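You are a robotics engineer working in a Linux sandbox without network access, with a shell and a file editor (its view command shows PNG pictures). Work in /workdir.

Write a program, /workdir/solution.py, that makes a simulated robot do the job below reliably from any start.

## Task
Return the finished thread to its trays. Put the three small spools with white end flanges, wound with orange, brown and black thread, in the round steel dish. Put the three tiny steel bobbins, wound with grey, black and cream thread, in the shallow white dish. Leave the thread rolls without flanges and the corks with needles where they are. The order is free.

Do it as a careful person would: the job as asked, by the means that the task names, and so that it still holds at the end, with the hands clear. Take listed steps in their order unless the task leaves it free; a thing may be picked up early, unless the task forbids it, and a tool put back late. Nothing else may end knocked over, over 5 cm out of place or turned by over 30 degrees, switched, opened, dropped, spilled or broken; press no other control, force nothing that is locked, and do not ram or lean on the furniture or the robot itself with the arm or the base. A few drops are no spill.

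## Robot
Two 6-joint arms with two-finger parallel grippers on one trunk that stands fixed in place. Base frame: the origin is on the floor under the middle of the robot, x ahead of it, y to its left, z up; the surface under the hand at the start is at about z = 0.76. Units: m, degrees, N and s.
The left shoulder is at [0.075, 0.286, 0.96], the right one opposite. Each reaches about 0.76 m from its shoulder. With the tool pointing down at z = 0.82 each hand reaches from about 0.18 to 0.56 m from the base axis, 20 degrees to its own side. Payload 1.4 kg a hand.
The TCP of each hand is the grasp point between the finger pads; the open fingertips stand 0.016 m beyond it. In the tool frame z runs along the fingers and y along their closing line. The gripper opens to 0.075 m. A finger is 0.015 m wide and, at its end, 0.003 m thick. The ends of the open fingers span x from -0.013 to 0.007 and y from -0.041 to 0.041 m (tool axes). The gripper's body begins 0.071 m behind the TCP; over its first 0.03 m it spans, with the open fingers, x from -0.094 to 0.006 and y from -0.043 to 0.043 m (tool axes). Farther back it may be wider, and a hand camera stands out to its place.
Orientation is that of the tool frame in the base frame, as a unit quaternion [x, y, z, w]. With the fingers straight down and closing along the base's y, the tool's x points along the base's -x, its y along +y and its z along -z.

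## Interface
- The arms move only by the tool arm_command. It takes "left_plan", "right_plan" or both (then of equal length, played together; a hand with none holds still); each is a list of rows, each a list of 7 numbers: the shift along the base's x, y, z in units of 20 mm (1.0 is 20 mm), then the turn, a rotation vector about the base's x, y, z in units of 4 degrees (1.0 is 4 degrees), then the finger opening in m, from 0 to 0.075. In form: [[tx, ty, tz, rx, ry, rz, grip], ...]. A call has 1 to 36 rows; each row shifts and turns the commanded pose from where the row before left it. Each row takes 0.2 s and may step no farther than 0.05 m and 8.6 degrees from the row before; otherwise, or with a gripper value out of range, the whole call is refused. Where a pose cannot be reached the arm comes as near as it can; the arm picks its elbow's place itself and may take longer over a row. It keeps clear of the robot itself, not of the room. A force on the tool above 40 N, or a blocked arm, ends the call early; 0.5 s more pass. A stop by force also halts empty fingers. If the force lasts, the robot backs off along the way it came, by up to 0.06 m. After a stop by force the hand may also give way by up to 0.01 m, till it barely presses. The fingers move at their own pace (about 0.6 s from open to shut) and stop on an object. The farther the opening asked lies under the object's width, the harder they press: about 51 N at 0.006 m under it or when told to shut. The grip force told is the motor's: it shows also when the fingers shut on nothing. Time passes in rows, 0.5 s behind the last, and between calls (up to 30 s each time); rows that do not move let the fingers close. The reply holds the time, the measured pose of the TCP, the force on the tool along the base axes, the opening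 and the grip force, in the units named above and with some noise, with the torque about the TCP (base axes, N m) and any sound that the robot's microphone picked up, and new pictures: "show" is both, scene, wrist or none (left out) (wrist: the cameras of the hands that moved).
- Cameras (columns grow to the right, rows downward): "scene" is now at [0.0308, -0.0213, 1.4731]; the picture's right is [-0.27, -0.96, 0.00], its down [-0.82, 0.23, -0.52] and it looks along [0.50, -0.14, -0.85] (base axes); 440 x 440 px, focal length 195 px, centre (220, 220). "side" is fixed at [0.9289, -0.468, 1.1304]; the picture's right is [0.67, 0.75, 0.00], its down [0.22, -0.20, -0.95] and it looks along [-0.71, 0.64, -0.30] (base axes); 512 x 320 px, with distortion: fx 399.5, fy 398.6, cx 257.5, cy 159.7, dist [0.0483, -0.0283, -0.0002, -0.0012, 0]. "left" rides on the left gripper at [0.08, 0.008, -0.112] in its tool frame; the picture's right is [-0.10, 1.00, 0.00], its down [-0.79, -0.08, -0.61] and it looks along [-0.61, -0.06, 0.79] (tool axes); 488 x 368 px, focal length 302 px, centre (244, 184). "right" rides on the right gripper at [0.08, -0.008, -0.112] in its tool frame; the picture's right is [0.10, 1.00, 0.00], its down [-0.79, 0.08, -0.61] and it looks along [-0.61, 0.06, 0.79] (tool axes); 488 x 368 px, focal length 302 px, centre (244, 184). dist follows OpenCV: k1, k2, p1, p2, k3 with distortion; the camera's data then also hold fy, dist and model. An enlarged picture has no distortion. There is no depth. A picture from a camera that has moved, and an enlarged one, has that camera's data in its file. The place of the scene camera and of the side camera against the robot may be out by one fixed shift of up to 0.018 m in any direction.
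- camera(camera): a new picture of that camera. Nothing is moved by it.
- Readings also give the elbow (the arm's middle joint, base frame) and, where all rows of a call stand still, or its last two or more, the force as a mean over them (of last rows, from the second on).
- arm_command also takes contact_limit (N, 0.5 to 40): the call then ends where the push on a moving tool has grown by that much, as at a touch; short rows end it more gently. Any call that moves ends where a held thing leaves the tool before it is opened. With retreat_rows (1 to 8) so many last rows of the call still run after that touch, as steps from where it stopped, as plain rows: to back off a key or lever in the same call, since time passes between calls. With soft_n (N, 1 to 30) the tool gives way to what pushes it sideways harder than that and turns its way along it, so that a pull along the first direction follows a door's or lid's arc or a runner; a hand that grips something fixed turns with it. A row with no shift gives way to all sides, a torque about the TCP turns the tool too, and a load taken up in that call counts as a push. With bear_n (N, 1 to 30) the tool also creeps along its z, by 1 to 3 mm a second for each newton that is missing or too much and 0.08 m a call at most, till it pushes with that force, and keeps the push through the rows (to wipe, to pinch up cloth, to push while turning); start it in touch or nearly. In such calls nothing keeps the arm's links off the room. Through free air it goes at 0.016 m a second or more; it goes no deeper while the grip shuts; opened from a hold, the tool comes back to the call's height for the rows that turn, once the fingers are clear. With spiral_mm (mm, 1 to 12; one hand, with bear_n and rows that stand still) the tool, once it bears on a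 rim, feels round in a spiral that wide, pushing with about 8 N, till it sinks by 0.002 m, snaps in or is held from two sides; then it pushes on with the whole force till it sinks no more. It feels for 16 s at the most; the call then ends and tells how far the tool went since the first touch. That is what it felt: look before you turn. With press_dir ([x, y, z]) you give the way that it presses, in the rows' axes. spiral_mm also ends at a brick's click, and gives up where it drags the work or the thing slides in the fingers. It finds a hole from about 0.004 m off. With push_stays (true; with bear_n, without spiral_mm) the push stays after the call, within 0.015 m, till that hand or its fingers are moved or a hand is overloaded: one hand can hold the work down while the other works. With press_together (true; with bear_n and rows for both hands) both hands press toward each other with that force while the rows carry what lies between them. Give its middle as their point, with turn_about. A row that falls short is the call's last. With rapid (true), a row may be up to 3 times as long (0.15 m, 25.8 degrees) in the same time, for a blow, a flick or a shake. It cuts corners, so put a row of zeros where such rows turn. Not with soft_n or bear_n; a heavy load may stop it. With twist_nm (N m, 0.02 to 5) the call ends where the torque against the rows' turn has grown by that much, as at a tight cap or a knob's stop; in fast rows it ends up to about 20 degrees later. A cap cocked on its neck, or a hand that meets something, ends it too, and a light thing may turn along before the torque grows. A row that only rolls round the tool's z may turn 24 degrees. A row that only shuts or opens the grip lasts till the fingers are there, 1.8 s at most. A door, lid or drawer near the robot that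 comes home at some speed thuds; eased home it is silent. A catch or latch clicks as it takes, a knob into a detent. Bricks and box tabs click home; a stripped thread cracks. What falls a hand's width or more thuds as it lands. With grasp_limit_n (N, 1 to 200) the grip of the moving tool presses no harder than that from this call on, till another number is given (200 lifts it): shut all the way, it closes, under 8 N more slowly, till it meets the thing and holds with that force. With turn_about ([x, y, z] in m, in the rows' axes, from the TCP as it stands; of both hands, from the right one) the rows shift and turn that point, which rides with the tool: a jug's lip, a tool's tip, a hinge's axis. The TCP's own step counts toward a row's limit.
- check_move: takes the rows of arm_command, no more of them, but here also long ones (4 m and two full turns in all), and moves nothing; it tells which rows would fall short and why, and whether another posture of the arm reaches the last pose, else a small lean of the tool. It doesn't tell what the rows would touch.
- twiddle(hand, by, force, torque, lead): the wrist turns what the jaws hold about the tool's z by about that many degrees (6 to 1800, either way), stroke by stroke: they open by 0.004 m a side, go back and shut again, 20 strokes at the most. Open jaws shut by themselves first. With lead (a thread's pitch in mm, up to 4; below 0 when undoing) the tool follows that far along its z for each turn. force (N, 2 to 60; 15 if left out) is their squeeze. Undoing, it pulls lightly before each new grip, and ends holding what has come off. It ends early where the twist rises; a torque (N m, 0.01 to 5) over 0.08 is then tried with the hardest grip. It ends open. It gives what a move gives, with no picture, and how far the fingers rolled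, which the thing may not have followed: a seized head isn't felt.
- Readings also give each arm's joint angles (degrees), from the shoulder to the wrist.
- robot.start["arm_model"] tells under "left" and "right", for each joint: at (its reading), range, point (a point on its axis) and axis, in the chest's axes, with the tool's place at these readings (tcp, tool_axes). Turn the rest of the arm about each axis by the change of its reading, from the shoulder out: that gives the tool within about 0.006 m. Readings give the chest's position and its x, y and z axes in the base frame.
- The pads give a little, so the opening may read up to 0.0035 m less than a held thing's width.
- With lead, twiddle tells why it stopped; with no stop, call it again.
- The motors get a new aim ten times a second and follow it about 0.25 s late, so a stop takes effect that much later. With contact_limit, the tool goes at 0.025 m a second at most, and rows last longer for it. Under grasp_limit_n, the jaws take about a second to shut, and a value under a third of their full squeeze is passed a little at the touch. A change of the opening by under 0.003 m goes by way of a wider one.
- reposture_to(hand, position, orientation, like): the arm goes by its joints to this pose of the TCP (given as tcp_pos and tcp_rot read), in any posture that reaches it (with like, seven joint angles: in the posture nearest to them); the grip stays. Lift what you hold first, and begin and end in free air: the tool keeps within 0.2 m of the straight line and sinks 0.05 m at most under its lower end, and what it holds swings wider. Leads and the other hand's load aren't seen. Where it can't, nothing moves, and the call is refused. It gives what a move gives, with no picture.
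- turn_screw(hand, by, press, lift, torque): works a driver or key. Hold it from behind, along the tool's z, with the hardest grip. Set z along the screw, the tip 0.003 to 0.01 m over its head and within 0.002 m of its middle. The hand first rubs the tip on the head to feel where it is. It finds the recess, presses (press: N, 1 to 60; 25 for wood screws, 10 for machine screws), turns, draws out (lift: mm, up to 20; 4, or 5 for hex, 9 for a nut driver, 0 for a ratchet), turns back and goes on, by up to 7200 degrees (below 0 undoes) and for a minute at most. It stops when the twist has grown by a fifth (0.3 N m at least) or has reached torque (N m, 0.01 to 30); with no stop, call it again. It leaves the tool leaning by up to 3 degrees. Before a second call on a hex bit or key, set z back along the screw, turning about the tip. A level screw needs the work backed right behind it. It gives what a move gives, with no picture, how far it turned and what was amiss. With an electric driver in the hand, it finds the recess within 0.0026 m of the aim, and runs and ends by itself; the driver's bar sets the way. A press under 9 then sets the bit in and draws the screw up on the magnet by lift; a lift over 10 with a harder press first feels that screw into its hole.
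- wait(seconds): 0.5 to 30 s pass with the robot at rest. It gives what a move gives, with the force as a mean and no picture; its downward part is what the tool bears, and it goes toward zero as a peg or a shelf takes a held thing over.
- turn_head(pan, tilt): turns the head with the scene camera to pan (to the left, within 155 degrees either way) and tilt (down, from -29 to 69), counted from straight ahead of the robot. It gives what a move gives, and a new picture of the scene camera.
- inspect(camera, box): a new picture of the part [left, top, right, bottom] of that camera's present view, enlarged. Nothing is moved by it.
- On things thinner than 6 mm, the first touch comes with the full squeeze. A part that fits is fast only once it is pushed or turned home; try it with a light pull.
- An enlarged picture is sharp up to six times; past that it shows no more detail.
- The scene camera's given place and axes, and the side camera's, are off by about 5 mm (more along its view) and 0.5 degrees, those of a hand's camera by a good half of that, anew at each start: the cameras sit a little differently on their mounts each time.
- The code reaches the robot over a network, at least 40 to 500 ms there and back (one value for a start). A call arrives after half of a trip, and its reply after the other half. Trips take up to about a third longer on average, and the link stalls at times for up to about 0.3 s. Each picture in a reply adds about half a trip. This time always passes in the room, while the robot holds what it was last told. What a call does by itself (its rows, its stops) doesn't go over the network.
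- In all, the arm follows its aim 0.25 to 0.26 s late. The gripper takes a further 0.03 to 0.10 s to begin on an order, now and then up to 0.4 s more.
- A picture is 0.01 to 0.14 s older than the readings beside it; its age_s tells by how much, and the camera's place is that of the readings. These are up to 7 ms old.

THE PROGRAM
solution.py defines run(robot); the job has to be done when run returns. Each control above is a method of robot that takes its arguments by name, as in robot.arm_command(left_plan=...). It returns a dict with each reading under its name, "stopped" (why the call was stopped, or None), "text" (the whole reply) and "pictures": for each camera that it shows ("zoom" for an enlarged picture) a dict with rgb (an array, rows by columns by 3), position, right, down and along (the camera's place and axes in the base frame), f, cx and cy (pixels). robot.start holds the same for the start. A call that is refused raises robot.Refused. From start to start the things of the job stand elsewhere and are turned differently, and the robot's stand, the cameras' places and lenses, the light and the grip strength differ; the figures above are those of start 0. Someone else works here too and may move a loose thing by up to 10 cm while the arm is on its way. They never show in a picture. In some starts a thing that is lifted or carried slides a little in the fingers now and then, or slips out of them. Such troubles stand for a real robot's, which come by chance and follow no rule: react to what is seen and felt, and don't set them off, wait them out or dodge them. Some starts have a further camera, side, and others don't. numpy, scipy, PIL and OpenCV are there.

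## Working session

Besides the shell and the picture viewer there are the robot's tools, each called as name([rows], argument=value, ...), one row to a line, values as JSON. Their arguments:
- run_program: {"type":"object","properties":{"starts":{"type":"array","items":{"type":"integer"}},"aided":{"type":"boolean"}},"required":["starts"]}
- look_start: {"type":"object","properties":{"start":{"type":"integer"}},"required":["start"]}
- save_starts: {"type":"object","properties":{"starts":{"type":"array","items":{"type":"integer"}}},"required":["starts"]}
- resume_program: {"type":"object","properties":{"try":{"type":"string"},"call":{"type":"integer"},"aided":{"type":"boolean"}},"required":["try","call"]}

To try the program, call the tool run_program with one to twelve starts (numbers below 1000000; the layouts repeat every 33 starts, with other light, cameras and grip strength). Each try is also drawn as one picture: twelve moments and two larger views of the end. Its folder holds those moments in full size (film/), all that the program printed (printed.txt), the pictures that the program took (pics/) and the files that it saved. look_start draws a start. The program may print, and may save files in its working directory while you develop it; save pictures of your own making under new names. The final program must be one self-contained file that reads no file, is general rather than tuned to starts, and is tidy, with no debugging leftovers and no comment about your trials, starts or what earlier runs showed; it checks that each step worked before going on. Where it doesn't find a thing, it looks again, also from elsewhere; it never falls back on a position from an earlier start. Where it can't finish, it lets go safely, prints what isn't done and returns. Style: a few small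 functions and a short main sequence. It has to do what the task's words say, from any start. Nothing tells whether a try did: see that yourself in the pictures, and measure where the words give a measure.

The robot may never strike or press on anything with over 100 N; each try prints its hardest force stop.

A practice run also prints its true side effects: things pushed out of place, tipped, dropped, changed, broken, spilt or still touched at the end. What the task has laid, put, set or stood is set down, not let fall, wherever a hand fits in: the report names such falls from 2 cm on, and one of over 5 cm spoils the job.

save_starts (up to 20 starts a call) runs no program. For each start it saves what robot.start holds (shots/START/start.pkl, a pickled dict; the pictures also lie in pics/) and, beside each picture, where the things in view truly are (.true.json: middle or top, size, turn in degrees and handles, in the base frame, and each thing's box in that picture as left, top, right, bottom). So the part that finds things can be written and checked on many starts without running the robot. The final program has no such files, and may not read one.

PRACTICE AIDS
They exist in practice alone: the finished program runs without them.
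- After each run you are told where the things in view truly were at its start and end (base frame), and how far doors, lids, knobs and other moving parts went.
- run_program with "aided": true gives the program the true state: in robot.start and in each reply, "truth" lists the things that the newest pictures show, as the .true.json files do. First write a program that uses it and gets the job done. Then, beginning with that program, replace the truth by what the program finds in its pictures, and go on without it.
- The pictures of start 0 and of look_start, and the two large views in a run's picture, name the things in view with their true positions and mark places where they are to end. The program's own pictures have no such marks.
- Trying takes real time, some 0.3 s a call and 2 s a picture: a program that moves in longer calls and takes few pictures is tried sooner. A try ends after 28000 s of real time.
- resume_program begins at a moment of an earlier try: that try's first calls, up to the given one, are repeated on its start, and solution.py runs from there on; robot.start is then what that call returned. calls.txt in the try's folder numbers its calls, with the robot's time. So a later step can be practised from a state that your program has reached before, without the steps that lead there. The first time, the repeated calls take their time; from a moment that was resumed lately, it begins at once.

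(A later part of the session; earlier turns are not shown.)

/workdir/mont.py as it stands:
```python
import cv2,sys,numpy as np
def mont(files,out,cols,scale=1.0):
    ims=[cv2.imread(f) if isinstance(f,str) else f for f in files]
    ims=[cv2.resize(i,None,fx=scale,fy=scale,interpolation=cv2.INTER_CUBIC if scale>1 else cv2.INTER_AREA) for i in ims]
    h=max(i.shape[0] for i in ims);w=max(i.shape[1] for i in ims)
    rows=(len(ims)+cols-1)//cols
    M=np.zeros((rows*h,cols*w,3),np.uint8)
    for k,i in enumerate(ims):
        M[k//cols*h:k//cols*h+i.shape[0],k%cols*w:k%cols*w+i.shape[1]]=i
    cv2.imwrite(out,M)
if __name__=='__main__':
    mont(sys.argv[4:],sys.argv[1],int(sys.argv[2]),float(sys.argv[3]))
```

View /workdir/v/b.png

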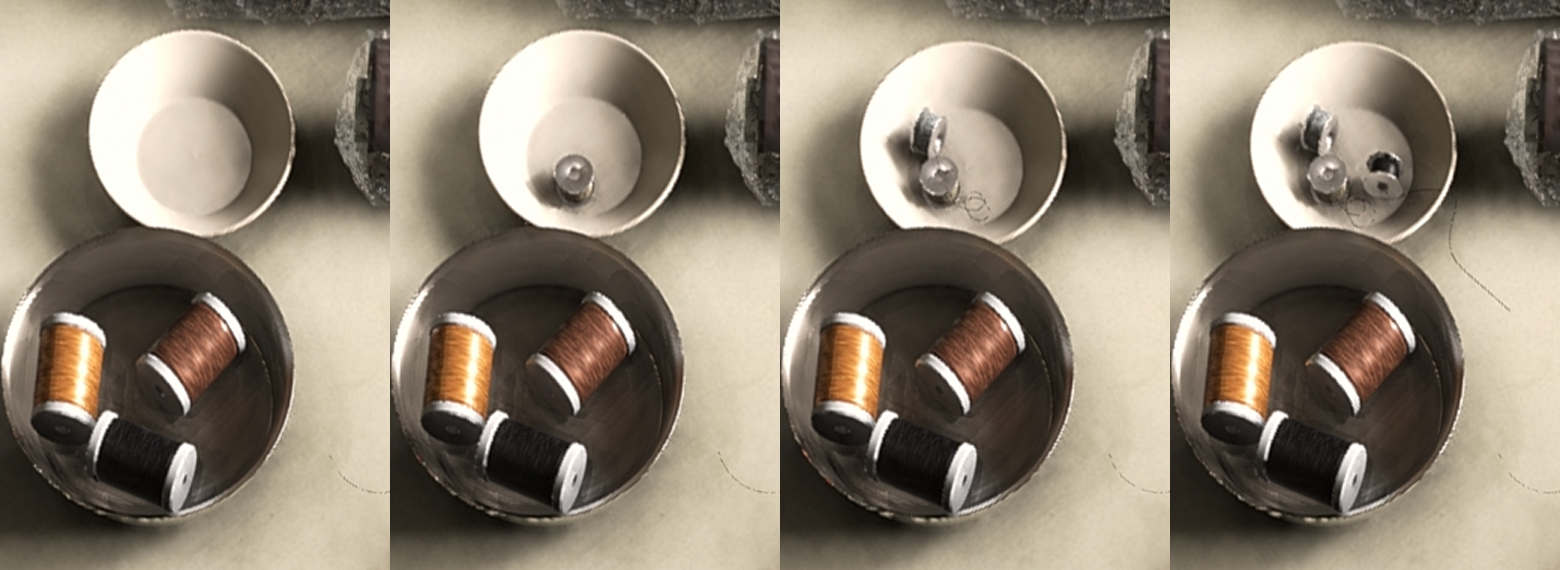

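View /workdir/v/a.png

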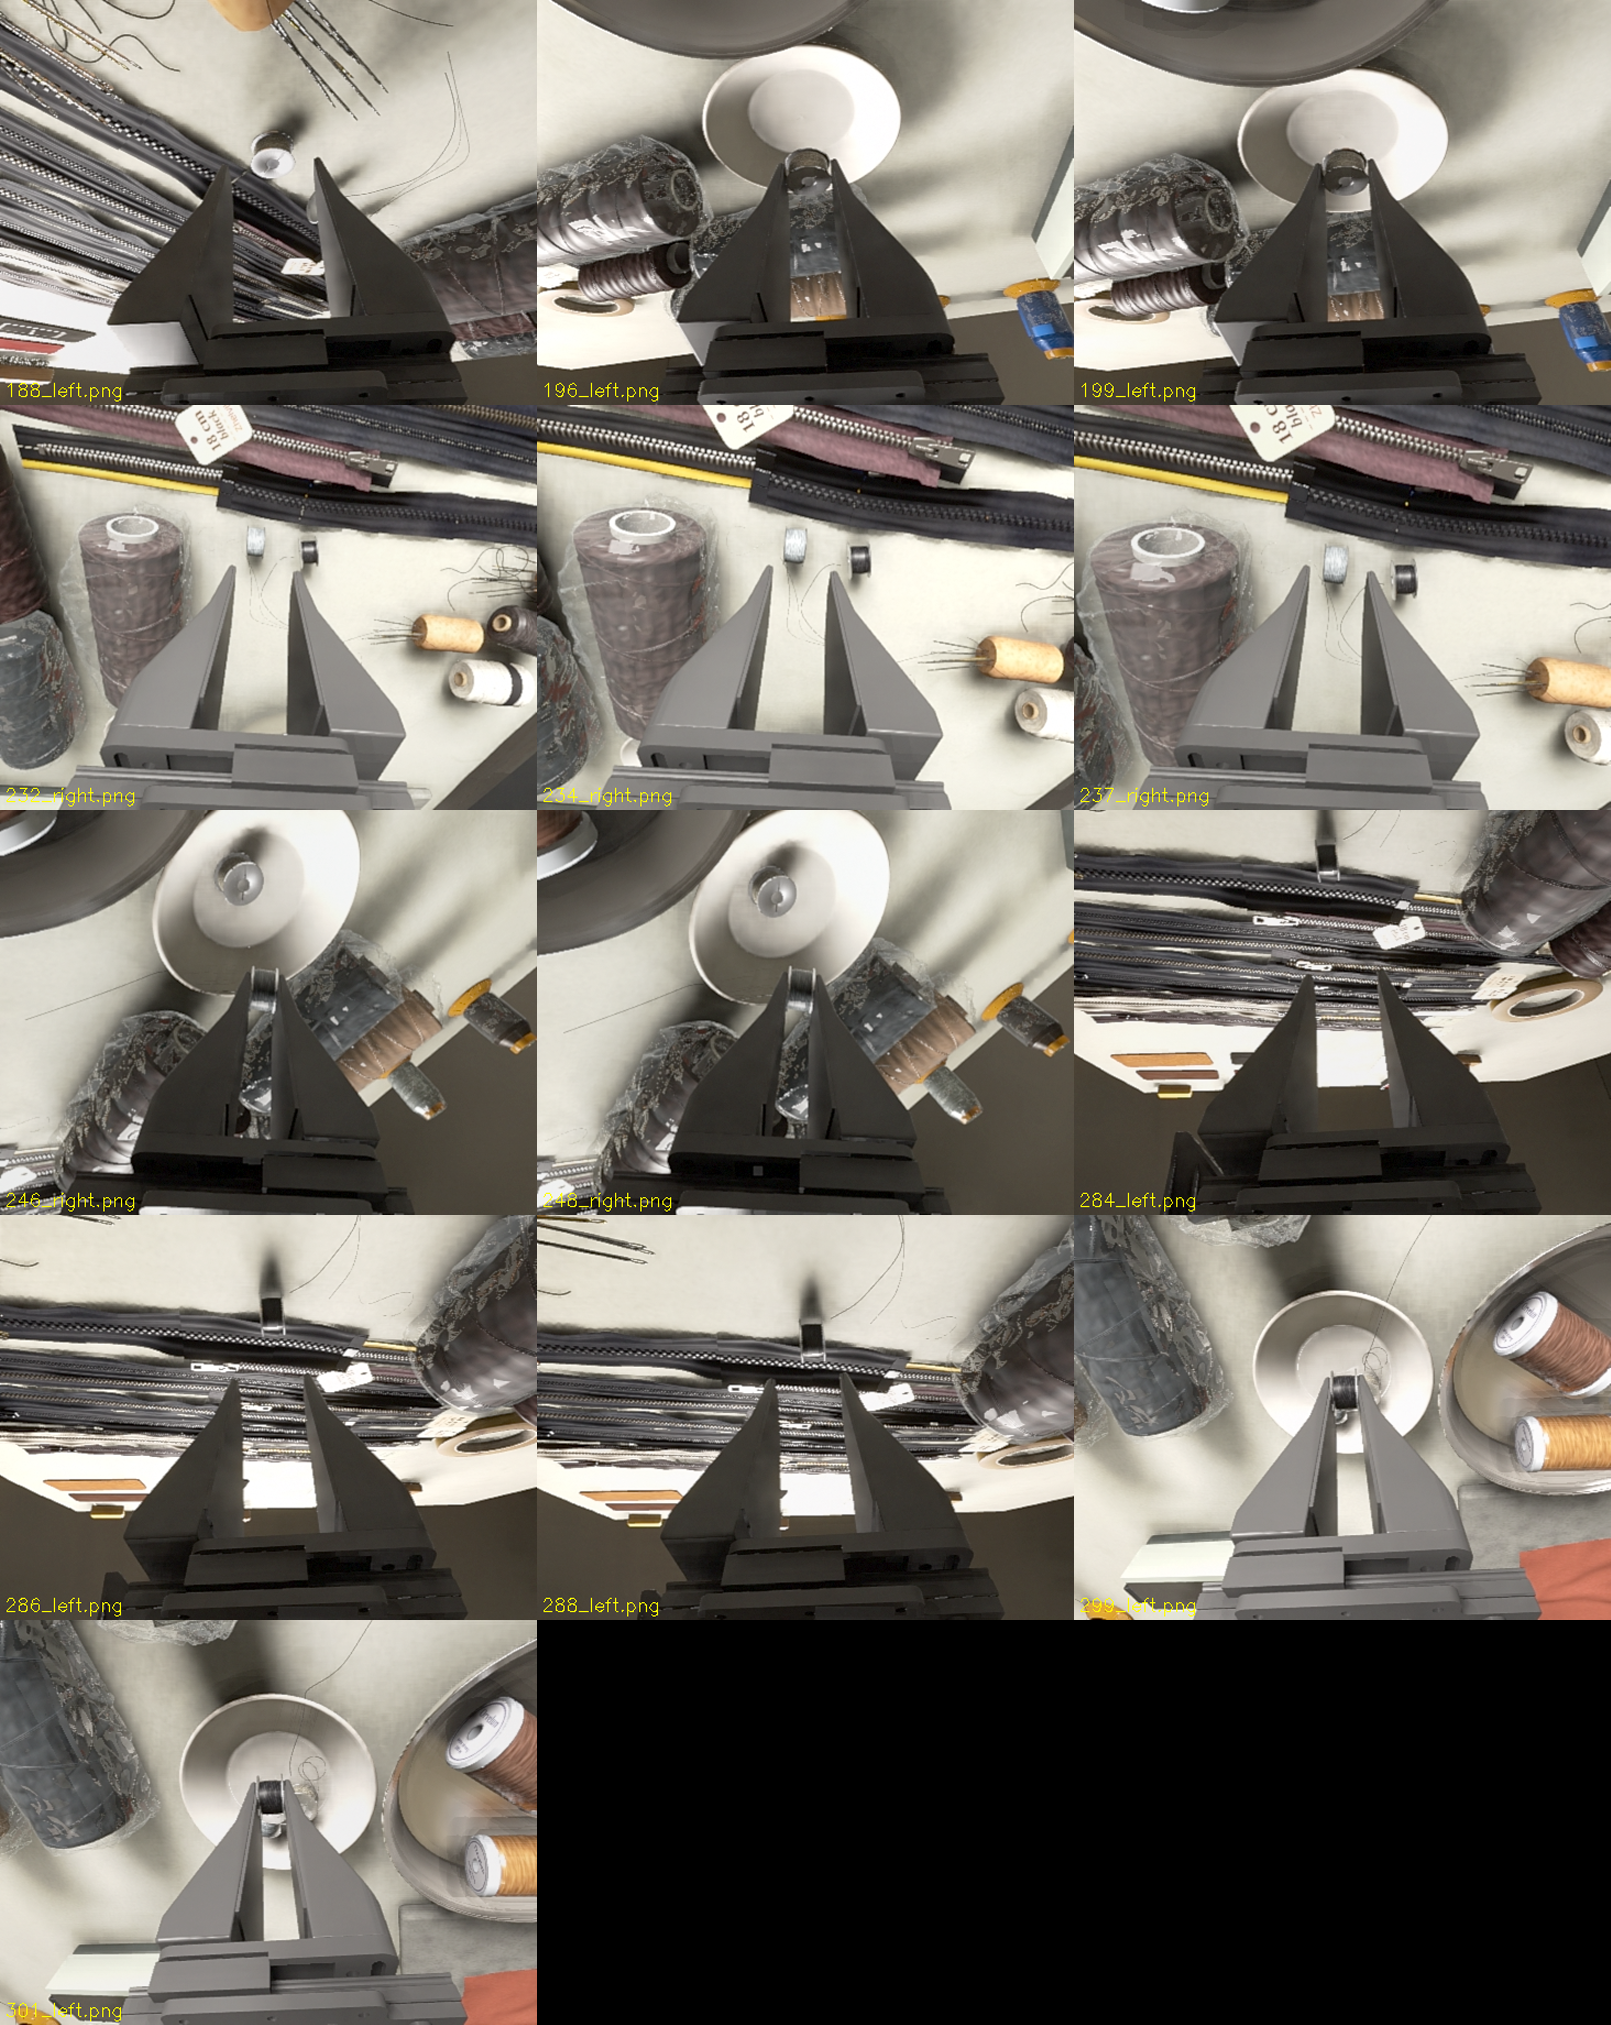

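```bash
cd /workdir && sed -n 205,245p runs/053_start537583/calls.txt | tr '\n' ';'; echo; cat runs/053_start537583/pics/248_right.json; echo; for r in 046 047 048 049 050; do echo == $r; tail -30 runs/${r}_start863368/solution.py | tail -28; head -c 900 runs/${r}_start863368/printed.txt; done
```

```text
205 488.2 s arm_command;206 493.4 s arm_command;207 496.0 s arm_command;208 496.9 s arm_command;209 501.9 s arm_command;210 504.6 s arm_command;211 507.2 s arm_command;212 510.0 s arm_command;213 514.5 s arm_command;214 522.3 s arm_command;215 524.8 s arm_command;216 525.6 s arm_command;217 529.3 s arm_command;218 530.2 s arm_command;219 533.8 s arm_command;220 536.9 s arm_command;221 538.3 s arm_command;222 539.2 s arm_command;223 540.0 s arm_command;224 540.9 s arm_command;225 541.7 s arm_command;226 542.6 s arm_command;227 543.4 s arm_command;228 544.9 s arm_command;229 548.5 s arm_command;230 550.8 s arm_command;231 557.2 s arm_command;232 559.3 s turn_head;233 559.5 s inspect;234 559.7 s inspect;235 559.9 s inspect;236 560.1 s inspect;237 560.3 s inspect;238 560.5 s inspect;239 560.8 s inspect;240 560.9 s inspect;241 563.1 s turn_head;242 563.3 s inspect;243 563.5 s inspect;244 563.7 s inspect;245 563.9 s inspect;
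{"position": [0.4171, 0.1428, 0.9184], "right": [0.6235, 0.5785, 0.5261], "down": [0.1428, -0.7458, 0.6507], "along": [0.7687, -0.3306, -0.5476], "f": 301.7, "cx": 244.0, "cy": 184.0, "age_s": 0.048}
== 046
import numpy as np
from scipy.spatial.transform import Rotation
np.set_printoptions(precision=1,suppress=True,linewidth=200)
def run(robot):
    r=robot.start;p0=np.array(r['right_tcp_pos']);w=r['right_gripper_width']
    R=Rotation.from_quat(r['right_tcp_rot']).as_matrix()
    e=Rotation.from_matrix(R@np.diag([-1,1,-1])).as_euler('ZXY');print(np.degrees(e),w)
    up=Rotation.from_euler('ZXY',e*[1,1,0]).as_matrix()[:,2]
    d=up*.045+[0,0,.011];n=int(np.linalg.norm(d)/.008)+1
    c=np.zeros(3)
    for s in [np.array([0,0,.005])]+[d/n]*n:
        c+=s;r=robot.arm_command(right_plan=[[*(s/.02).tolist(),0,0,0,w]])
        print('cmd',c*1e3,'got',(np.array(r['right_tcp_pos'])-p0)*1e3,r['right_force'],r['right_joint angles'])
[128.5 -51.1 -14.9] 0.0202
cmd [0. 0. 5.] got [-0.7  0.7  0.4] [7.5, 4.8, -3.0] [36.7, 65.1, 0.0, 62.8, 1.4, 73.6, -91.2]
cmd [-3.9 -3.1 10.6] got [-4.9 -4.  -3.2] [7.0, 5.6, -2.4] [36.6, 64.2, 0.0, 64.7, 1.3, 73.5, -91.2]
cmd [-7.8 -6.2 16.2] got [-9.4 -7.3  2.8] [10.7, 7.8, -2.9] [36.6, 62.2, 0.0, 67.1, 1.3, 73.5, -91.2]
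cmd [-11.7  -9.3  21.8] got [-12.8  -9.9   8.7] [5.8, 4.9, -1.5] [36.6, 60.5, 0.0, 69.0, 1.0, 73.5, -91.3]
cmd [-15.7 -12.5  27.4] got [-16.6 -13.3  14.8] [9.2, 6.5, -3.4] [36.6, 58.6, 0.0, 71.3, 0.7, 73.5, -91.3]
cmd [-19.6 -15.6  33. ] got [-20.4 -16.6  20.5] [8.4, 6.1, -2.6] [36.6, 56.8, 0.0, 73.5, 0.3, 73.5, -91.3]
cmd [-23.5 -18.7  38.7] got [-24.8 -19.6  25.9] [4.6, 3.1, -1.4] [36.5, 55.1, 0.0, 75.5, 0.0, 73.5, -91.3]
cmd [-27.4 -21.8  44.3] got [-28.4 -22.6  32.4] [8.7, 6.8, -2.6] [36.5, 53.3, 0.0, 77.3, -0.1, 73.5, -91.3]
== 047
import numpy as np
def run(robot):
    r=robot.start
    print({k:v for k,v in r.items() if k.startswith('right')})
    r=robot.camera(camera='right')
    print([(t['name'],t['centre'],t.get('yaw')) for t in r['truth'] if t['name'] in('bobbin','button dish')])
    robot.camera(camera='side')
{'right_tcp_pos': [0.6033, 0.1104, 0.8124], 'right_tcp_rot': [0.83, -0.338, 0.08, -0.437], 'right_force': [3.6, 2.3, 0.1], 'right_ft_torque': [-0.02, 0.05, 0.04], 'right_gripper_width': 0.0111, 'right_finger_force': 6.6, 'right_joint angles': [36.7, 65.2, 0.0, 62.8, 1.2, 73.5, -91.2], 'right_elbow': [0.2675, -0.143, 1.072], "right joints allow a turn about the tool's z of": [210.0, -20.0]}
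[('bobbin', [0.611, 0.115, 0.785], -115.0), ('button dish', [0.59, 0.109, 0.772], -90.0), ('bobbin', [0.58, 0.125, 0.779], -121.0), ('bobbin', [0.582, 0.102, 0.774], -2.0)]
== 048
import numpy as np
def run(robot):
    r=robot.start
    print({k:v for k,v in r.items() if k.startswith('right')})
    r=robot.camera(camera='right')
    print([(t['name'],t['centre'],t.get('yaw')) for t in r['truth'] if t['name'] in('bobbin','button dish')])
    robot.camera(camera='side')
{'right_tcp_pos': [0.6031, 0.1103, 0.8124], 'right_tcp_rot': [0.83, -0.338, 0.08, -0.436], 'right_force': [0.0, -0.3, 1.4], 'right_mean force': [-0.69, -0.22, 0.62], 'right_ft_torque': [0.01, 0.03, -0.01], 'right_gripper_width': 0.0202, 'right_finger_force': 0.0, 'right_joint angles': [36.7, 65.2, 0.0, 62.8, 1.2, 73.5, -91.2], 'right_elbow': [0.2695, -0.1459, 1.0723], "right joints allow a turn about the tool's z of": [210.0, -20.0]}
[('bobbin', [0.613, 0.117, 0.778], 110.0), ('button dish', [0.588, 0.106, 0.772], -111.0), ('bobbin', [0.583, 0.12, 0.779], 142.0), ('bobbin', [0.568, 0.094, 0.774], -55.0)]
== 049
import numpy as np
def run(robot):
    for w in (0.0145,0.0178,0.021,0.0245):
        r=robot.arm_command(right_plan=[[0,0,0,0,0,0,w]]*3,grasp_limit_n=8,show='wrist')
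        print(w,r['right_tcp_pos'],r['right_gripper_width'],r['right_finger_force'],[(t['centre'],t.get('yaw'),t.get('tilt')) for t in r['truth'] if t['name'] in('bobbin','button dish')])
0.0145 [0.6031, 0.1105, 0.8122] 0.0141 0.1 [([0.614, 0.117, 0.779], -106.0, 132), ([0.59, 0.109, 0.772], -90.0, 0), ([0.58, 0.125, 0.779], -121.0, 90), ([0.582, 0.102, 0.774], -2.0, 0)]
0.0178 [0.6031, 0.1105, 0.8121] 0.0181 0.0 [([0.613, 0.116, 0.779], -110.0, 139), ([0.59, 0.109, 0.772], -90.0, 0), ([0.58, 0.125, 0.779], -121.0, 90), ([0.582, 0.102, 0.774], -2.0, 0)]
0.021 [0.6029, 0.1106, 0.812] 0.0212 0.1 [([0.612, 0.116, 0.779], -111.0, 143), ([0.59, 0.109, 0.772], -90.0, 0), ([0.58, 0.125, 0.779], -121.0, 90), ([0.582, 0.102, 0.774], -2.0, 0)]
0.0245 [0.6031, 0.1103, 0.812] 0.0242 0.1 [([0.611, 0.115, 0.778], -112.0, 147), ([0.59, 0.109, 0.772], -90.0, 0), ([0.58, 0.125, 0.779], -121.0, 90), ([0.582, 0.102, 0.774], -2.0, 0)]
== 050
import numpy as np
def run(robot):
    for w in (0,0.0201,0.0201):
        r=robot.arm_command(right_plan=[[0,0,0,0,0,0,w]]*1,grasp_limit_n=8,show='wrist')
        print(w,r['right_tcp_pos'],r['right_gripper_width'],r['right_finger_force'],[(t['centre'],t.get('yaw'),t.get('tilt')) for t in r['truth'] if t['name'] in('bobbin','button dish')])
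0 [0.6032, 0.1104, 0.8123] 0.0111 5.9 [([0.611, 0.115, 0.785], -115.0, 138), ([0.59, 0.109, 0.772], -90.0, 0), ([0.58, 0.125, 0.779], -121.0, 90), ([0.582, 0.102, 0.774], -2.0, 0)]
0.0201 [0.603, 0.1105, 0.8122] 0.0201 0.0 [([0.612, 0.115, 0.779], -113.0, 138), ([0.59, 0.109, 0.772], -90.0, 0), ([0.58, 0.125, 0.779], -121.0, 90), ([0.582, 0.102, 0.774], -2.0, 0)]
0.0201 [0.603, 0.1105, 0.8121] 0.0201 0.1 [([0.612, 0.115, 0.779], -113.0, 138), ([0.59, 0.109, 0.772], -90.0, 0), ([0.58, 0.125, 0.779], -121.0, 90), ([0.582, 0.102, 0.774], -2.0, 0)]
```

```bash
cd /workdir && cat > solution.py <<'E'
import numpy as np
def run(robot):
    r=robot.start
    print({k:v for k,v in r.items() if k.startswith('right')})
    r=robot.camera(camera='right')
    print([(t['name'],t['centre'],t.get('yaw'),t.get('tilt')) for t in r['truth'] if t['name'] in('bobbin','button dish')])
    robot.inspect(camera='right',box=[100,60,388,280])
    robot.camera(camera='side')
E
```

```text
(no output)
```

resume_program(try="053_start537583", call=220, aided=true)

```text
start 537583: the program ran to its end; ended at 538 s after 3 calls; force stops 0; side effects: bobbin grey is still touched; picture: runs/054_start537583/film.png
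truly, at the start (base frame, m): thread spool middle [0.332, -0.003, 0.777], turned -96.0 degrees; bobbin dish middle [0.405, 0.13, 0.781], turned -90.0 degrees; thread spool middle [0.476, 0.002, 0.777], turned -94.0 degrees; thread spool middle [0.411, -0.003, 0.777], turned -96.0 degrees; bobbin middle [0.477, -0.106, 0.77], turned -86.0 degrees; button dish middle [0.54, 0.11, 0.772], turned -90.0 degrees; bobbin middle [0.441, -0.104, 0.77], turned -75.0 degrees; bobbin middle [0.393, -0.1, 0.766], turned -79.0 degrees; sewing needle middle [0.296, -0.111, 0.787], turned 56.0 degrees; sewing needle middle [0.292, -0.102, 0.785], turned 57.0 degrees; sewing needle middle [0.294, -0.116, 0.781], turned 56.0 degrees; sewing needle middle [0.289, -0.121, 0.779], turned 57.0 degrees; sewing needle middle [0.295, -0.108, 0.78], turned 56.0 degrees; printed needle cork middle [0.245, -0.111, 0.775], turned 64.0 degrees; sewing needle middle [0.294, -0.098, 0.777], turned 57.0 degrees; sewing needle middle [0.29, -0.112, 0.774], turned 57.0 degrees
truly, at the end (base frame, m): thread spool middle [0.407, 0.173, 0.791], turned 84.0 degrees; bobbin dish middle [0.405, 0.13, 0.781], turned -90.0 degrees; thread spool middle [0.421, 0.109, 0.791], turned -140.0 degrees; thread spool middle [0.365, 0.134, 0.791], turned 158.0 degrees; bobbin middle [0.534, 0.092, 0.792], turned -161.0 degrees; button dish middle [0.54, 0.11, 0.772], turned -90.0 degrees; bobbin middle [0.441, -0.104, 0.77], turned -75.0 degrees; bobbin middle [0.523, 0.114, 0.774], turned -58.0 degrees; thread end middle [0.517, 0.039, 0.768]; bag lining middle [0.334, 0.416, 0.775], its own corners [[0.227, 0.535, 0.774], [0.232, 0.303, 0.774], [0.425, 0.302, 0.776], [0.42, 0.535, 0.776]], 100% lying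 open; felt-covered pressing board middle [0.33, 0.42, 0.767], turned -90.0 degrees; wrapped thread roll middle [0.657, 0.052, 0.789], turned -90.0 degrees; wrapped thread roll middle [0.56, -0.047, 0.79], turned -90.0 degrees; sewing needle middle [0.359, -0.044, 0.777], turned 43.0 degrees; sewing needle middle [0.358, -0.048, 0.785], turned 43.0 degrees; waxed thread roll middle [0.635, -0.096, 0.787], turned -90.0 degrees
truly, parts that move: zip tape turns from 0 (shut) to 100 (open) degrees: 0 at the start, 0 to 0 on the way, 0 at the end; zip tape turns from 0 (shut) to 100 (open) degrees: -0 at the start, -0 to -0 on the way, -0 at the end; zip pull turns from 0 (shut) to 165 (open) degrees: -0 at the start, -0 to -0 on the way, -0 at the end; zip tape turns from 0 (shut) to 100 (open) degrees: -0 at the start, -0 to -0 on the way, -0 at the end; zip slider slides from 0 (shut) to 312 (open) mm: -0 at the start, -0 to -0 on the way, -0 at the end; zip tape turns from 0 (shut) to 100 (open) degrees: 0 at the start, 0 to 0 on the way, 0 at the end; zip tape turns from 0 (shut) to 100 (open) degrees: -0 at the start, -0 to -0 on the way, -0 at the end; zip tape turns from 0 (shut) to 100 (open) degrees: 0.8 at the start, 0.8 to 0.8 on the way, 0.8 at the end
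{'right_tcp_pos': [0.5219, 0.1006, 0.8155], 'right_tcp_rot': [0.45, 0.842, 0.226, 0.193], 'right_force': [-2.8, -1.9, 1.1], 'right_ft_torque': [0.04, 0.0, 0.0], 'right_gripper_width': 0.0111, 'right_finger_force': 6.5, 'right_joint angles': [39.7, 55.9, 0.0, 68.5, 22.4, 100.3, 92.9], 'right_elbow': [0.2439, -0.1474, 1.109], "right joints allow a turn about the tool's z of": [20.0, -210.0]}
[('bobbin', [0.534, 0.092, 0.792], -161.0, 121), ('button dish', [0.54, 0.11, 0.772], -90.0, 0), ('bobbin', [0.441, -0.104, 0.77], -75.0, 90), ('bobbin', [0.523, 0.114, 0.774], -58.0, 0)]
```

resume_program(try="053_start537583", call=221, aided=true)

```text
start 537583: the program ran to its end; ended at 539 s after 3 calls; force stops 0; side effects: none; picture: runs/055_start537583/film.png
truly, at the start (base frame, m): thread spool middle [0.332, -0.003, 0.777], turned -96.0 degrees; bobbin dish middle [0.405, 0.13, 0.781], turned -90.0 degrees; thread spool middle [0.476, 0.002, 0.777], turned -94.0 degrees; thread spool middle [0.411, -0.003, 0.777], turned -96.0 degrees; bobbin middle [0.477, -0.106, 0.77], turned -86.0 degrees; button dish middle [0.54, 0.11, 0.772], turned -90.0 degrees; bobbin middle [0.441, -0.104, 0.77], turned -75.0 degrees; bobbin middle [0.393, -0.1, 0.766], turned -79.0 degrees; sewing needle middle [0.296, -0.111, 0.787], turned 56.0 degrees; sewing needle middle [0.292, -0.102, 0.785], turned 57.0 degrees; sewing needle middle [0.294, -0.116, 0.781], turned 56.0 degrees; sewing needle middle [0.289, -0.121, 0.779], turned 57.0 degrees; sewing needle middle [0.295, -0.108, 0.78], turned 56.0 degrees; printed needle cork middle [0.245, -0.111, 0.775], turned 64.0 degrees; sewing needle middle [0.294, -0.098, 0.777], turned 57.0 degrees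; sewing needle middle [0.29, -0.112, 0.774], turned 57.0 degrees
truly, at the end (base frame, m): thread spool middle [0.407, 0.173, 0.791], turned 84.0 degrees; bobbin dish middle [0.405, 0.13, 0.781], turned -90.0 degrees; thread spool middle [0.421, 0.109, 0.791], turned -140.0 degrees; thread spool middle [0.365, 0.134, 0.791], turned 158.0 degrees; bobbin middle [0.544, 0.133, 0.779], turned -28.0 degrees; button dish middle [0.534, 0.115, 0.772], turned -106.0 degrees; bobbin middle [0.441, -0.104, 0.77], turned -75.0 degrees; bobbin middle [0.522, 0.127, 0.774], turned -69.0 degrees; thread end middle [0.519, 0.116, 0.774]; bag lining middle [0.334, 0.416, 0.775], its own corners [[0.227, 0.535, 0.774], [0.232, 0.303, 0.774], [0.425, 0.302, 0.776], [0.42, 0.535, 0.776]], 100% lying open; felt-covered pressing board middle [0.33, 0.42, 0.767], turned -90.0 degrees; wrapped thread roll middle [0.657, 0.052, 0.789], turned -90.0 degrees; wrapped thread roll middle [0.56, -0.047, 0.79], turned -90.0 degrees; waxed thread roll middle [0.635, -0.096, 0.787], turned -90.0 degrees; wrapped thread roll middle [0.753, 0.059, 0.791], turned -90.0 degrees; zip tape middle [0.476, -0.134, 0.764], turned to -0.2 degrees (shut 0.0, open 100.0)
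truly, parts that move: zip tape turns from 0 (shut) to 100 (open) degrees: -0.2 at the start, -0.2 to -0.2 on the way, -0.2 at the end
{'right_tcp_pos': [0.5212, 0.1001, 0.8161], 'right_tcp_rot': [0.45, 0.842, 0.225, 0.192], 'right_force': [-2.8, -2.7, 0.4], 'right_mean force': [-3.96, -3.24, 0.37], 'right_ft_torque': [0.01, 0.01, -0.02], 'right_gripper_width': 0.015, 'right_finger_force': 0.0, 'right_joint angles': [39.7, 55.9, 0.0, 68.2, 22.9, 100.2, 92.9], 'right_elbow': [0.2432, -0.1475, 1.1096], "right joints allow a turn about the tool's z of": [20.0, -210.0]}
[('bobbin', [0.544, 0.133, 0.779], -28.0, 90), ('button dish', [0.534, 0.115, 0.772], -106.0, 0), ('bobbin', [0.441, -0.104, 0.77], -75.0, 90), ('bobbin', [0.522, 0.127, 0.774], -69.0, 0)]
```

```bash
cd /workdir && ls runs/054_start537583/pics runs/055_start537583/pics | tr '\n' ' '; python3 - <<'E'
import glob,cv2,numpy as np
from mont import mont
ims=[]
for r in('054','055'):
    for k in('right','zoom','side'):
        f=sorted(glob.glob(f'runs/{r}_start537583/pics/*_{k}.png'))[-1];im=cv2.imread(f);im=np.uint8(255*(im/255)**.7);ims.append(cv2.resize(im,(640,480)))
mont(ims,'v/a.png',3,1)
E
```

```text
runs/054_start537583/pics: 256_right.json 256_right.png 257_zoom.json 257_zoom.png 258_side.json 258_side.png  runs/055_start537583/pics: 258_right.json 258_right.png 259_zoom.json 259_zoom.png 260_side.json 260_side.png 
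```

View /workdir/v/a.png

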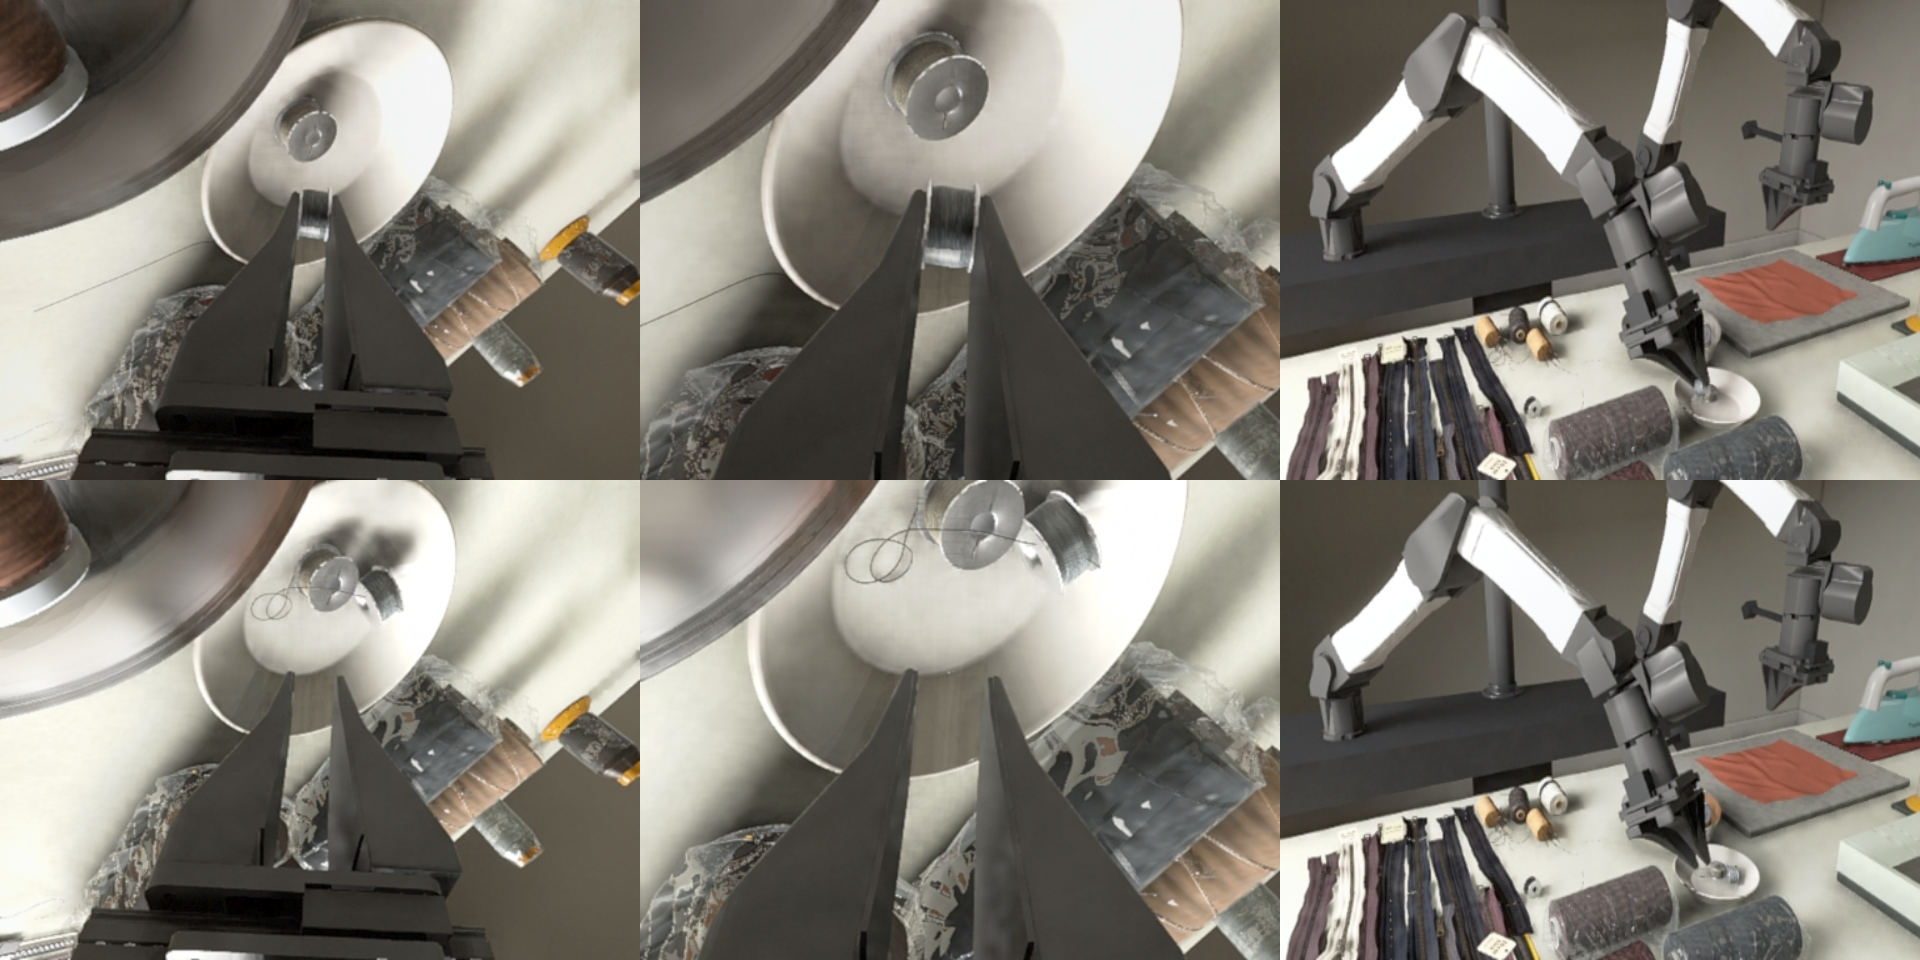

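```bash
cd /workdir && cat > solution.py <<'E'
import numpy as np,os,time
def run(robot):
    rng=np.random.default_rng(int.from_bytes(os.urandom(4),'little'))
    d=rng.uniform(0,.5);time.sleep(d);w=0.0156+rng.uniform(-.0003,.0003)
    r=robot.arm_command(right_plan=[[0,0,0,0,0,0,w]]*3,grasp_limit_n=8,show='wrist')
    print(d,w,[(t['name'],t['centre'],t.get('yaw'),t.get('tilt')) for t in r['truth'] if t['name'] in('bobbin','button dish','thread end')])
E
python3 - <<'E'
import glob,re,numpy as np
Z=[]
for f in sorted(glob.glob('runs/05[12]*/dev.txt')+glob.glob('runs/04[24]*/dev.txt')):
    L=open(f).read().split('\n')
    for i,l in enumerate(L):
        m=re.search(r'grip (\S+) -> (\S+) \[(.*)\]',l)
        if m and float(m[1])>0 and 'shift' in L[i-1] and any('fit white' in x for x in L[i-5:i]):
            p=[float(x) for x in m[3].split()];e=[float(x) for x in re.search(r'z\S+ \[(.*?)\]',L[i-1])[1].split()]
            Z.append((e[2],p[4],p[5],float(m[1])))
Z=np.array(Z);print(len(Z),np.percentile(Z[:,0],[0,5,25,50,75,95,100]));print(np.percentile(abs(Z[:,1]),[5,25,50,75,90,95,100]))
E
```

```text
118 [-4.7   -2.415 -0.775  0.6    2.     5.675  7.8  ]
[ 0.685  4.55  16.35  31.675 38.96  40.53  50.1  ]
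```

resume_program(try="053_start537583", call=220, aided=true)

```text
start 537583: the program ran to its end; ended at 539 s after 1 calls; force stops 0; side effects: none; picture: runs/056_start537583/film.png
truly, at the start (base frame, m): thread spool middle [0.332, -0.003, 0.777], turned -96.0 degrees; bobbin dish middle [0.405, 0.13, 0.781], turned -90.0 degrees; thread spool middle [0.476, 0.002, 0.777], turned -94.0 degrees; thread spool middle [0.411, -0.003, 0.777], turned -96.0 degrees; bobbin middle [0.477, -0.106, 0.77], turned -86.0 degrees; button dish middle [0.54, 0.11, 0.772], turned -90.0 degrees; bobbin middle [0.441, -0.104, 0.77], turned -75.0 degrees; bobbin middle [0.393, -0.1, 0.766], turned -79.0 degrees; sewing needle middle [0.296, -0.111, 0.787], turned 56.0 degrees; sewing needle middle [0.292, -0.102, 0.785], turned 57.0 degrees; sewing needle middle [0.294, -0.116, 0.781], turned 56.0 degrees; sewing needle middle [0.289, -0.121, 0.779], turned 57.0 degrees; sewing needle middle [0.295, -0.108, 0.78], turned 56.0 degrees; printed needle cork middle [0.245, -0.111, 0.775], turned 64.0 degrees; sewing needle middle [0.294, -0.098, 0.777], turned 57.0 degrees; sewing needle middle [0.29, -0.112, 0.774], turned 57.0 degrees
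truly, at the end (base frame, m): thread spool middle [0.407, 0.173, 0.791], turned 84.0 degrees; bobbin dish middle [0.405, 0.13, 0.781], turned -90.0 degrees; thread spool middle [0.421, 0.109, 0.791], turned -140.0 degrees; thread spool middle [0.365, 0.134, 0.791], turned 158.0 degrees; bobbin middle [0.56, 0.098, 0.774], turned -57.0 degrees; button dish middle [0.54, 0.11, 0.772], turned -90.0 degrees; bobbin middle [0.441, -0.104, 0.77], turned -75.0 degrees; bobbin middle [0.523, 0.114, 0.774], turned -58.0 degrees; thread end middle [0.534, 0.064, 0.769]; bag lining middle [0.334, 0.416, 0.775], its own corners [[0.227, 0.535, 0.774], [0.232, 0.303, 0.774], [0.425, 0.302, 0.776], [0.42, 0.535, 0.776]], 100% lying open; felt-covered pressing board middle [0.33, 0.42, 0.767], turned -90.0 degrees; wrapped thread roll middle [0.657, 0.052, 0.789], turned -90.0 degrees; wrapped thread roll middle [0.56, -0.047, 0.79], turned -90.0 degrees; waxed thread roll middle [0.635, -0.096, 0.787], turned -90.0 degrees; wrapped thread roll middle [0.753, 0.059, 0.791], turned -90.0 degrees; zip tape middle [0.476, -0.134, 0.764], turned to -0.2 degrees (shut 0.0, open 100.0)
truly, parts that move: zip tape turns from 0 (shut) to 100 (open) degrees: -0.2 at the start, -0.2 to -0.2 on the way, -0.2 at the end
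0.4625421117935293 0.0155738546418558 [('bobbin', [0.56, 0.098, 0.774], -57.0, 0), ('button dish', [0.54, 0.11, 0.772], -90.0, 0), ('bobbin', [0.441, -0.104, 0.77], -75.0, 90), ('bobbin', [0.523, 0.114, 0.774], -58.0, 0), ('thread end', [0.534, 0.064, 0.769], None, None)]
```

resume_program(try="053_start537583", call=220, aided=true)

```text
start 537583: the program ran to its end; ended at 539 s after 1 calls; force stops 0; side effects: none; picture: runs/057_start537583/film.png
truly, at the start (base frame, m): thread spool middle [0.332, -0.003, 0.777], turned -96.0 degrees; bobbin dish middle [0.405, 0.13, 0.781], turned -90.0 degrees; thread spool middle [0.476, 0.002, 0.777], turned -94.0 degrees; thread spool middle [0.411, -0.003, 0.777], turned -96.0 degrees; bobbin middle [0.477, -0.106, 0.77], turned -86.0 degrees; button dish middle [0.54, 0.11, 0.772], turned -90.0 degrees; bobbin middle [0.441, -0.104, 0.77], turned -75.0 degrees; bobbin middle [0.393, -0.1, 0.766], turned -79.0 degrees; sewing needle middle [0.296, -0.111, 0.787], turned 56.0 degrees; sewing needle middle [0.292, -0.102, 0.785], turned 57.0 degrees; sewing needle middle [0.294, -0.116, 0.781], turned 56.0 degrees; sewing needle middle [0.289, -0.121, 0.779], turned 57.0 degrees; sewing needle middle [0.295, -0.108, 0.78], turned 56.0 degrees; printed needle cork middle [0.245, -0.111, 0.775], turned 64.0 degrees; sewing needle middle [0.294, -0.098, 0.777], turned 57.0 degrees; sewing needle middle [0.29, -0.112, 0.774], turned 57.0 degrees
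truly, at the end (base frame, m): thread spool middle [0.407, 0.173, 0.791], turned 84.0 degrees; bobbin dish middle [0.405, 0.13, 0.781], turned -90.0 degrees; thread spool middle [0.421, 0.109, 0.791], turned -140.0 degrees; thread spool middle [0.365, 0.134, 0.791], turned 158.0 degrees; bobbin middle [0.549, 0.082, 0.779], turned 12.0 degrees; button dish middle [0.54, 0.11, 0.772], turned -90.0 degrees; bobbin middle [0.441, -0.104, 0.77], turned -75.0 degrees; bobbin middle [0.523, 0.114, 0.774], turned -58.0 degrees; thread end middle [0.521, 0.04, 0.768]; bag lining middle [0.334, 0.416, 0.775], its own corners [[0.227, 0.535, 0.774], [0.232, 0.303, 0.774], [0.425, 0.302, 0.776], [0.42, 0.535, 0.776]], 100% lying open; felt-covered pressing board middle [0.33, 0.42, 0.767], turned -90.0 degrees; wrapped thread roll middle [0.657, 0.052, 0.789], turned -90.0 degrees; wrapped thread roll middle [0.56, -0.047, 0.79], turned -90.0 degrees; waxed thread roll middle [0.635, -0.096, 0.787], turned -90.0 degrees; wrapped thread roll middle [0.753, 0.059, 0.791], turned -90.0 degrees; zip tape middle [0.476, -0.134, 0.764], turned to -0.2 degrees (shut 0.0, open 100.0)
truly, parts that move: zip tape turns from 0 (shut) to 100 (open) degrees: -0.2 at the start, -0.2 to -0.2 on the way, -0.2 at the end
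0.18407439456077912 0.015494109245158458 [('bobbin', [0.549, 0.082, 0.779], 12.0, 90), ('button dish', [0.54, 0.11, 0.772], -90.0, 0), ('bobbin', [0.441, -0.104, 0.77], -75.0, 90), ('bobbin', [0.523, 0.114, 0.774], -58.0, 0), ('thread end', [0.521, 0.04, 0.768], None, None)]
```

resume_program(try="053_start537583", call=220, aided=true)

```text
start 537583: the program ran to its end; ended at 539 s after 1 calls; force stops 0; side effects: none; picture: runs/058_start537583/film.png
truly, at the start (base frame, m): thread spool middle [0.332, -0.003, 0.777], turned -96.0 degrees; bobbin dish middle [0.405, 0.13, 0.781], turned -90.0 degrees; thread spool middle [0.476, 0.002, 0.777], turned -94.0 degrees; thread spool middle [0.411, -0.003, 0.777], turned -96.0 degrees; bobbin middle [0.477, -0.106, 0.77], turned -86.0 degrees; button dish middle [0.54, 0.11, 0.772], turned -90.0 degrees; bobbin middle [0.441, -0.104, 0.77], turned -75.0 degrees; bobbin middle [0.393, -0.1, 0.766], turned -79.0 degrees; sewing needle middle [0.296, -0.111, 0.787], turned 56.0 degrees; sewing needle middle [0.292, -0.102, 0.785], turned 57.0 degrees; sewing needle middle [0.294, -0.116, 0.781], turned 56.0 degrees; sewing needle middle [0.289, -0.121, 0.779], turned 57.0 degrees; sewing needle middle [0.295, -0.108, 0.78], turned 56.0 degrees; printed needle cork middle [0.245, -0.111, 0.775], turned 64.0 degrees; sewing needle middle [0.294, -0.098, 0.777], turned 57.0 degrees; sewing needle middle [0.29, -0.112, 0.774], turned 57.0 degrees
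truly, at the end (base frame, m): thread spool middle [0.407, 0.173, 0.791], turned 84.0 degrees; bobbin dish middle [0.405, 0.13, 0.781], turned -90.0 degrees; thread spool middle [0.421, 0.109, 0.791], turned -140.0 degrees; thread spool middle [0.365, 0.134, 0.791], turned 158.0 degrees; bobbin middle [0.545, 0.1, 0.774], turned -71.0 degrees; button dish middle [0.54, 0.11, 0.772], turned -90.0 degrees; bobbin middle [0.441, -0.104, 0.77], turned -75.0 degrees; bobbin middle [0.523, 0.114, 0.774], turned -58.0 degrees; thread end middle [0.523, 0.082, 0.771]; bag lining middle [0.334, 0.416, 0.775], its own corners [[0.227, 0.535, 0.774], [0.232, 0.303, 0.774], [0.425, 0.302, 0.776], [0.42, 0.535, 0.776]], 100% lying open; felt-covered pressing board middle [0.33, 0.42, 0.767], turned -90.0 degrees; wrapped thread roll middle [0.657, 0.052, 0.789], turned -90.0 degrees; wrapped thread roll middle [0.56, -0.047, 0.79], turned -90.0 degrees; waxed thread roll middle [0.635, -0.096, 0.787], turned -90.0 degrees; wrapped thread roll middle [0.753, 0.059, 0.791], turned -90.0 degrees; zip tape middle [0.476, -0.134, 0.764], turned to -0.2 degrees (shut 0.0, open 100.0)
truly, parts that move: zip tape turns from 0 (shut) to 100 (open) degrees: -0.2 at the start, -0.2 to -0.2 on the way, -0.2 at the end
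0.3802929527565354 0.015457252944282287 [('bobbin', [0.545, 0.1, 0.774], -71.0, 0), ('button dish', [0.54, 0.11, 0.772], -90.0, 0), ('bobbin', [0.441, -0.104, 0.77], -75.0, 90), ('bobbin', [0.523, 0.114, 0.774], -58.0, 0), ('thread end', [0.523, 0.082, 0.771], None, None)]
```

resume_program(try="053_start537583", call=220, aided=true)

```text
start 537583: the program ran to its end; ended at 539 s after 1 calls; force stops 0; side effects: none; picture: runs/059_start537583/film.png
truly, at the start (base frame, m): thread spool middle [0.332, -0.003, 0.777], turned -96.0 degrees; bobbin dish middle [0.405, 0.13, 0.781], turned -90.0 degrees; thread spool middle [0.476, 0.002, 0.777], turned -94.0 degrees; thread spool middle [0.411, -0.003, 0.777], turned -96.0 degrees; bobbin middle [0.477, -0.106, 0.77], turned -86.0 degrees; button dish middle [0.54, 0.11, 0.772], turned -90.0 degrees; bobbin middle [0.441, -0.104, 0.77], turned -75.0 degrees; bobbin middle [0.393, -0.1, 0.766], turned -79.0 degrees; sewing needle middle [0.296, -0.111, 0.787], turned 56.0 degrees; sewing needle middle [0.292, -0.102, 0.785], turned 57.0 degrees; sewing needle middle [0.294, -0.116, 0.781], turned 56.0 degrees; sewing needle middle [0.289, -0.121, 0.779], turned 57.0 degrees; sewing needle middle [0.295, -0.108, 0.78], turned 56.0 degrees; printed needle cork middle [0.245, -0.111, 0.775], turned 64.0 degrees; sewing needle middle [0.294, -0.098, 0.777], turned 57.0 degrees; sewing needle middle [0.29, -0.112, 0.774], turned 57.0 degrees
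truly, at the end (base frame, m): thread spool middle [0.407, 0.173, 0.791], turned 84.0 degrees; bobbin dish middle [0.405, 0.13, 0.781], turned -90.0 degrees; thread spool middle [0.421, 0.109, 0.791], turned -140.0 degrees; thread spool middle [0.365, 0.134, 0.791], turned 158.0 degrees; bobbin middle [0.538, 0.084, 0.779], turned -63.0 degrees; button dish middle [0.54, 0.11, 0.772], turned -90.0 degrees; bobbin middle [0.441, -0.104, 0.77], turned -75.0 degrees; bobbin middle [0.523, 0.114, 0.774], turned -58.0 degrees; thread end middle [0.516, 0.048, 0.767]; bag lining middle [0.334, 0.416, 0.775], its own corners [[0.227, 0.535, 0.774], [0.232, 0.303, 0.774], [0.425, 0.302, 0.776], [0.42, 0.535, 0.776]], 100% lying open; felt-covered pressing board middle [0.33, 0.42, 0.767], turned -90.0 degrees; wrapped thread roll middle [0.657, 0.052, 0.789], turned -90.0 degrees; wrapped thread roll middle [0.56, -0.047, 0.79], turned -90.0 degrees; waxed thread roll middle [0.635, -0.096, 0.787], turned -90.0 degrees; wrapped thread roll middle [0.753, 0.059, 0.791], turned -90.0 degrees; zip tape middle [0.476, -0.134, 0.764], turned to -0.2 degrees (shut 0.0, open 100.0)
truly, parts that move: zip tape turns from 0 (shut) to 100 (open) degrees: -0.2 at the start, -0.2 to -0.2 on the way, -0.2 at the end
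0.23676902884132517 0.015443278250746385 [('bobbin', [0.538, 0.084, 0.779], -63.0, 82), ('button dish', [0.54, 0.11, 0.772], -90.0, 0), ('bobbin', [0.441, -0.104, 0.77], -75.0, 90), ('bobbin', [0.523, 0.114, 0.774], -58.0, 0), ('thread end', [0.516, 0.048, 0.767], None, None)]
```

```bash
cd /workdir && cp core.py solution.py; for r in 903385 30666 879534; do echo $r; ls runs/053_start$r/pics | grep -v json | grep -v zoom | sed 's/.png//;s/_scene/S/;s/_left/L/;s/_right/R/' | tr '\n' ' '; echo; done
```

```text
903385
000L 000R 000S 000_side 004S 013S 025L 028L 032L 042L 045L 058S 067S 079L 082L 084L 093L 096L 109S 118S 130L 132L 135L 144L 146L 159S 168S 180L 182L 185L 196L 198L 210S 219S 231L 233L 235L 244L 246L 256S 265S 277L 279L 282L 293L 295L 301S 310S 319S 328S 337S 346S 355S 364S 
30666
000L 000R 000S 000_side 004S 013S 025L 028L 032L 044L 047L 061S 070S 082L 084L 087L 097L 100L 113S 122S 134L 136L 139L 148L 150L 164S 173S 185L 187L 190L 197L 199L 211S 220S 232L 234L 236L 243S 252S 264L 266L 268L 277L 279L 291S 300S 311R 314R 317R 324R 327R 342S 351S 
879534
000L 000R 000S 000_side 004S 013S 025L 028L 032L 042L 045L 059S 068S 080L 083L 086L 097L 099L 112S 121S 133R 135R 138R 146R 148R 160S 169S 181R 183R 186R 193R 195R 210S 219S 231R 233R 235R 245R 247R 259S 268S 280R 282R 284R 294R 296R 308S 317S 328R 331S 340S 
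```

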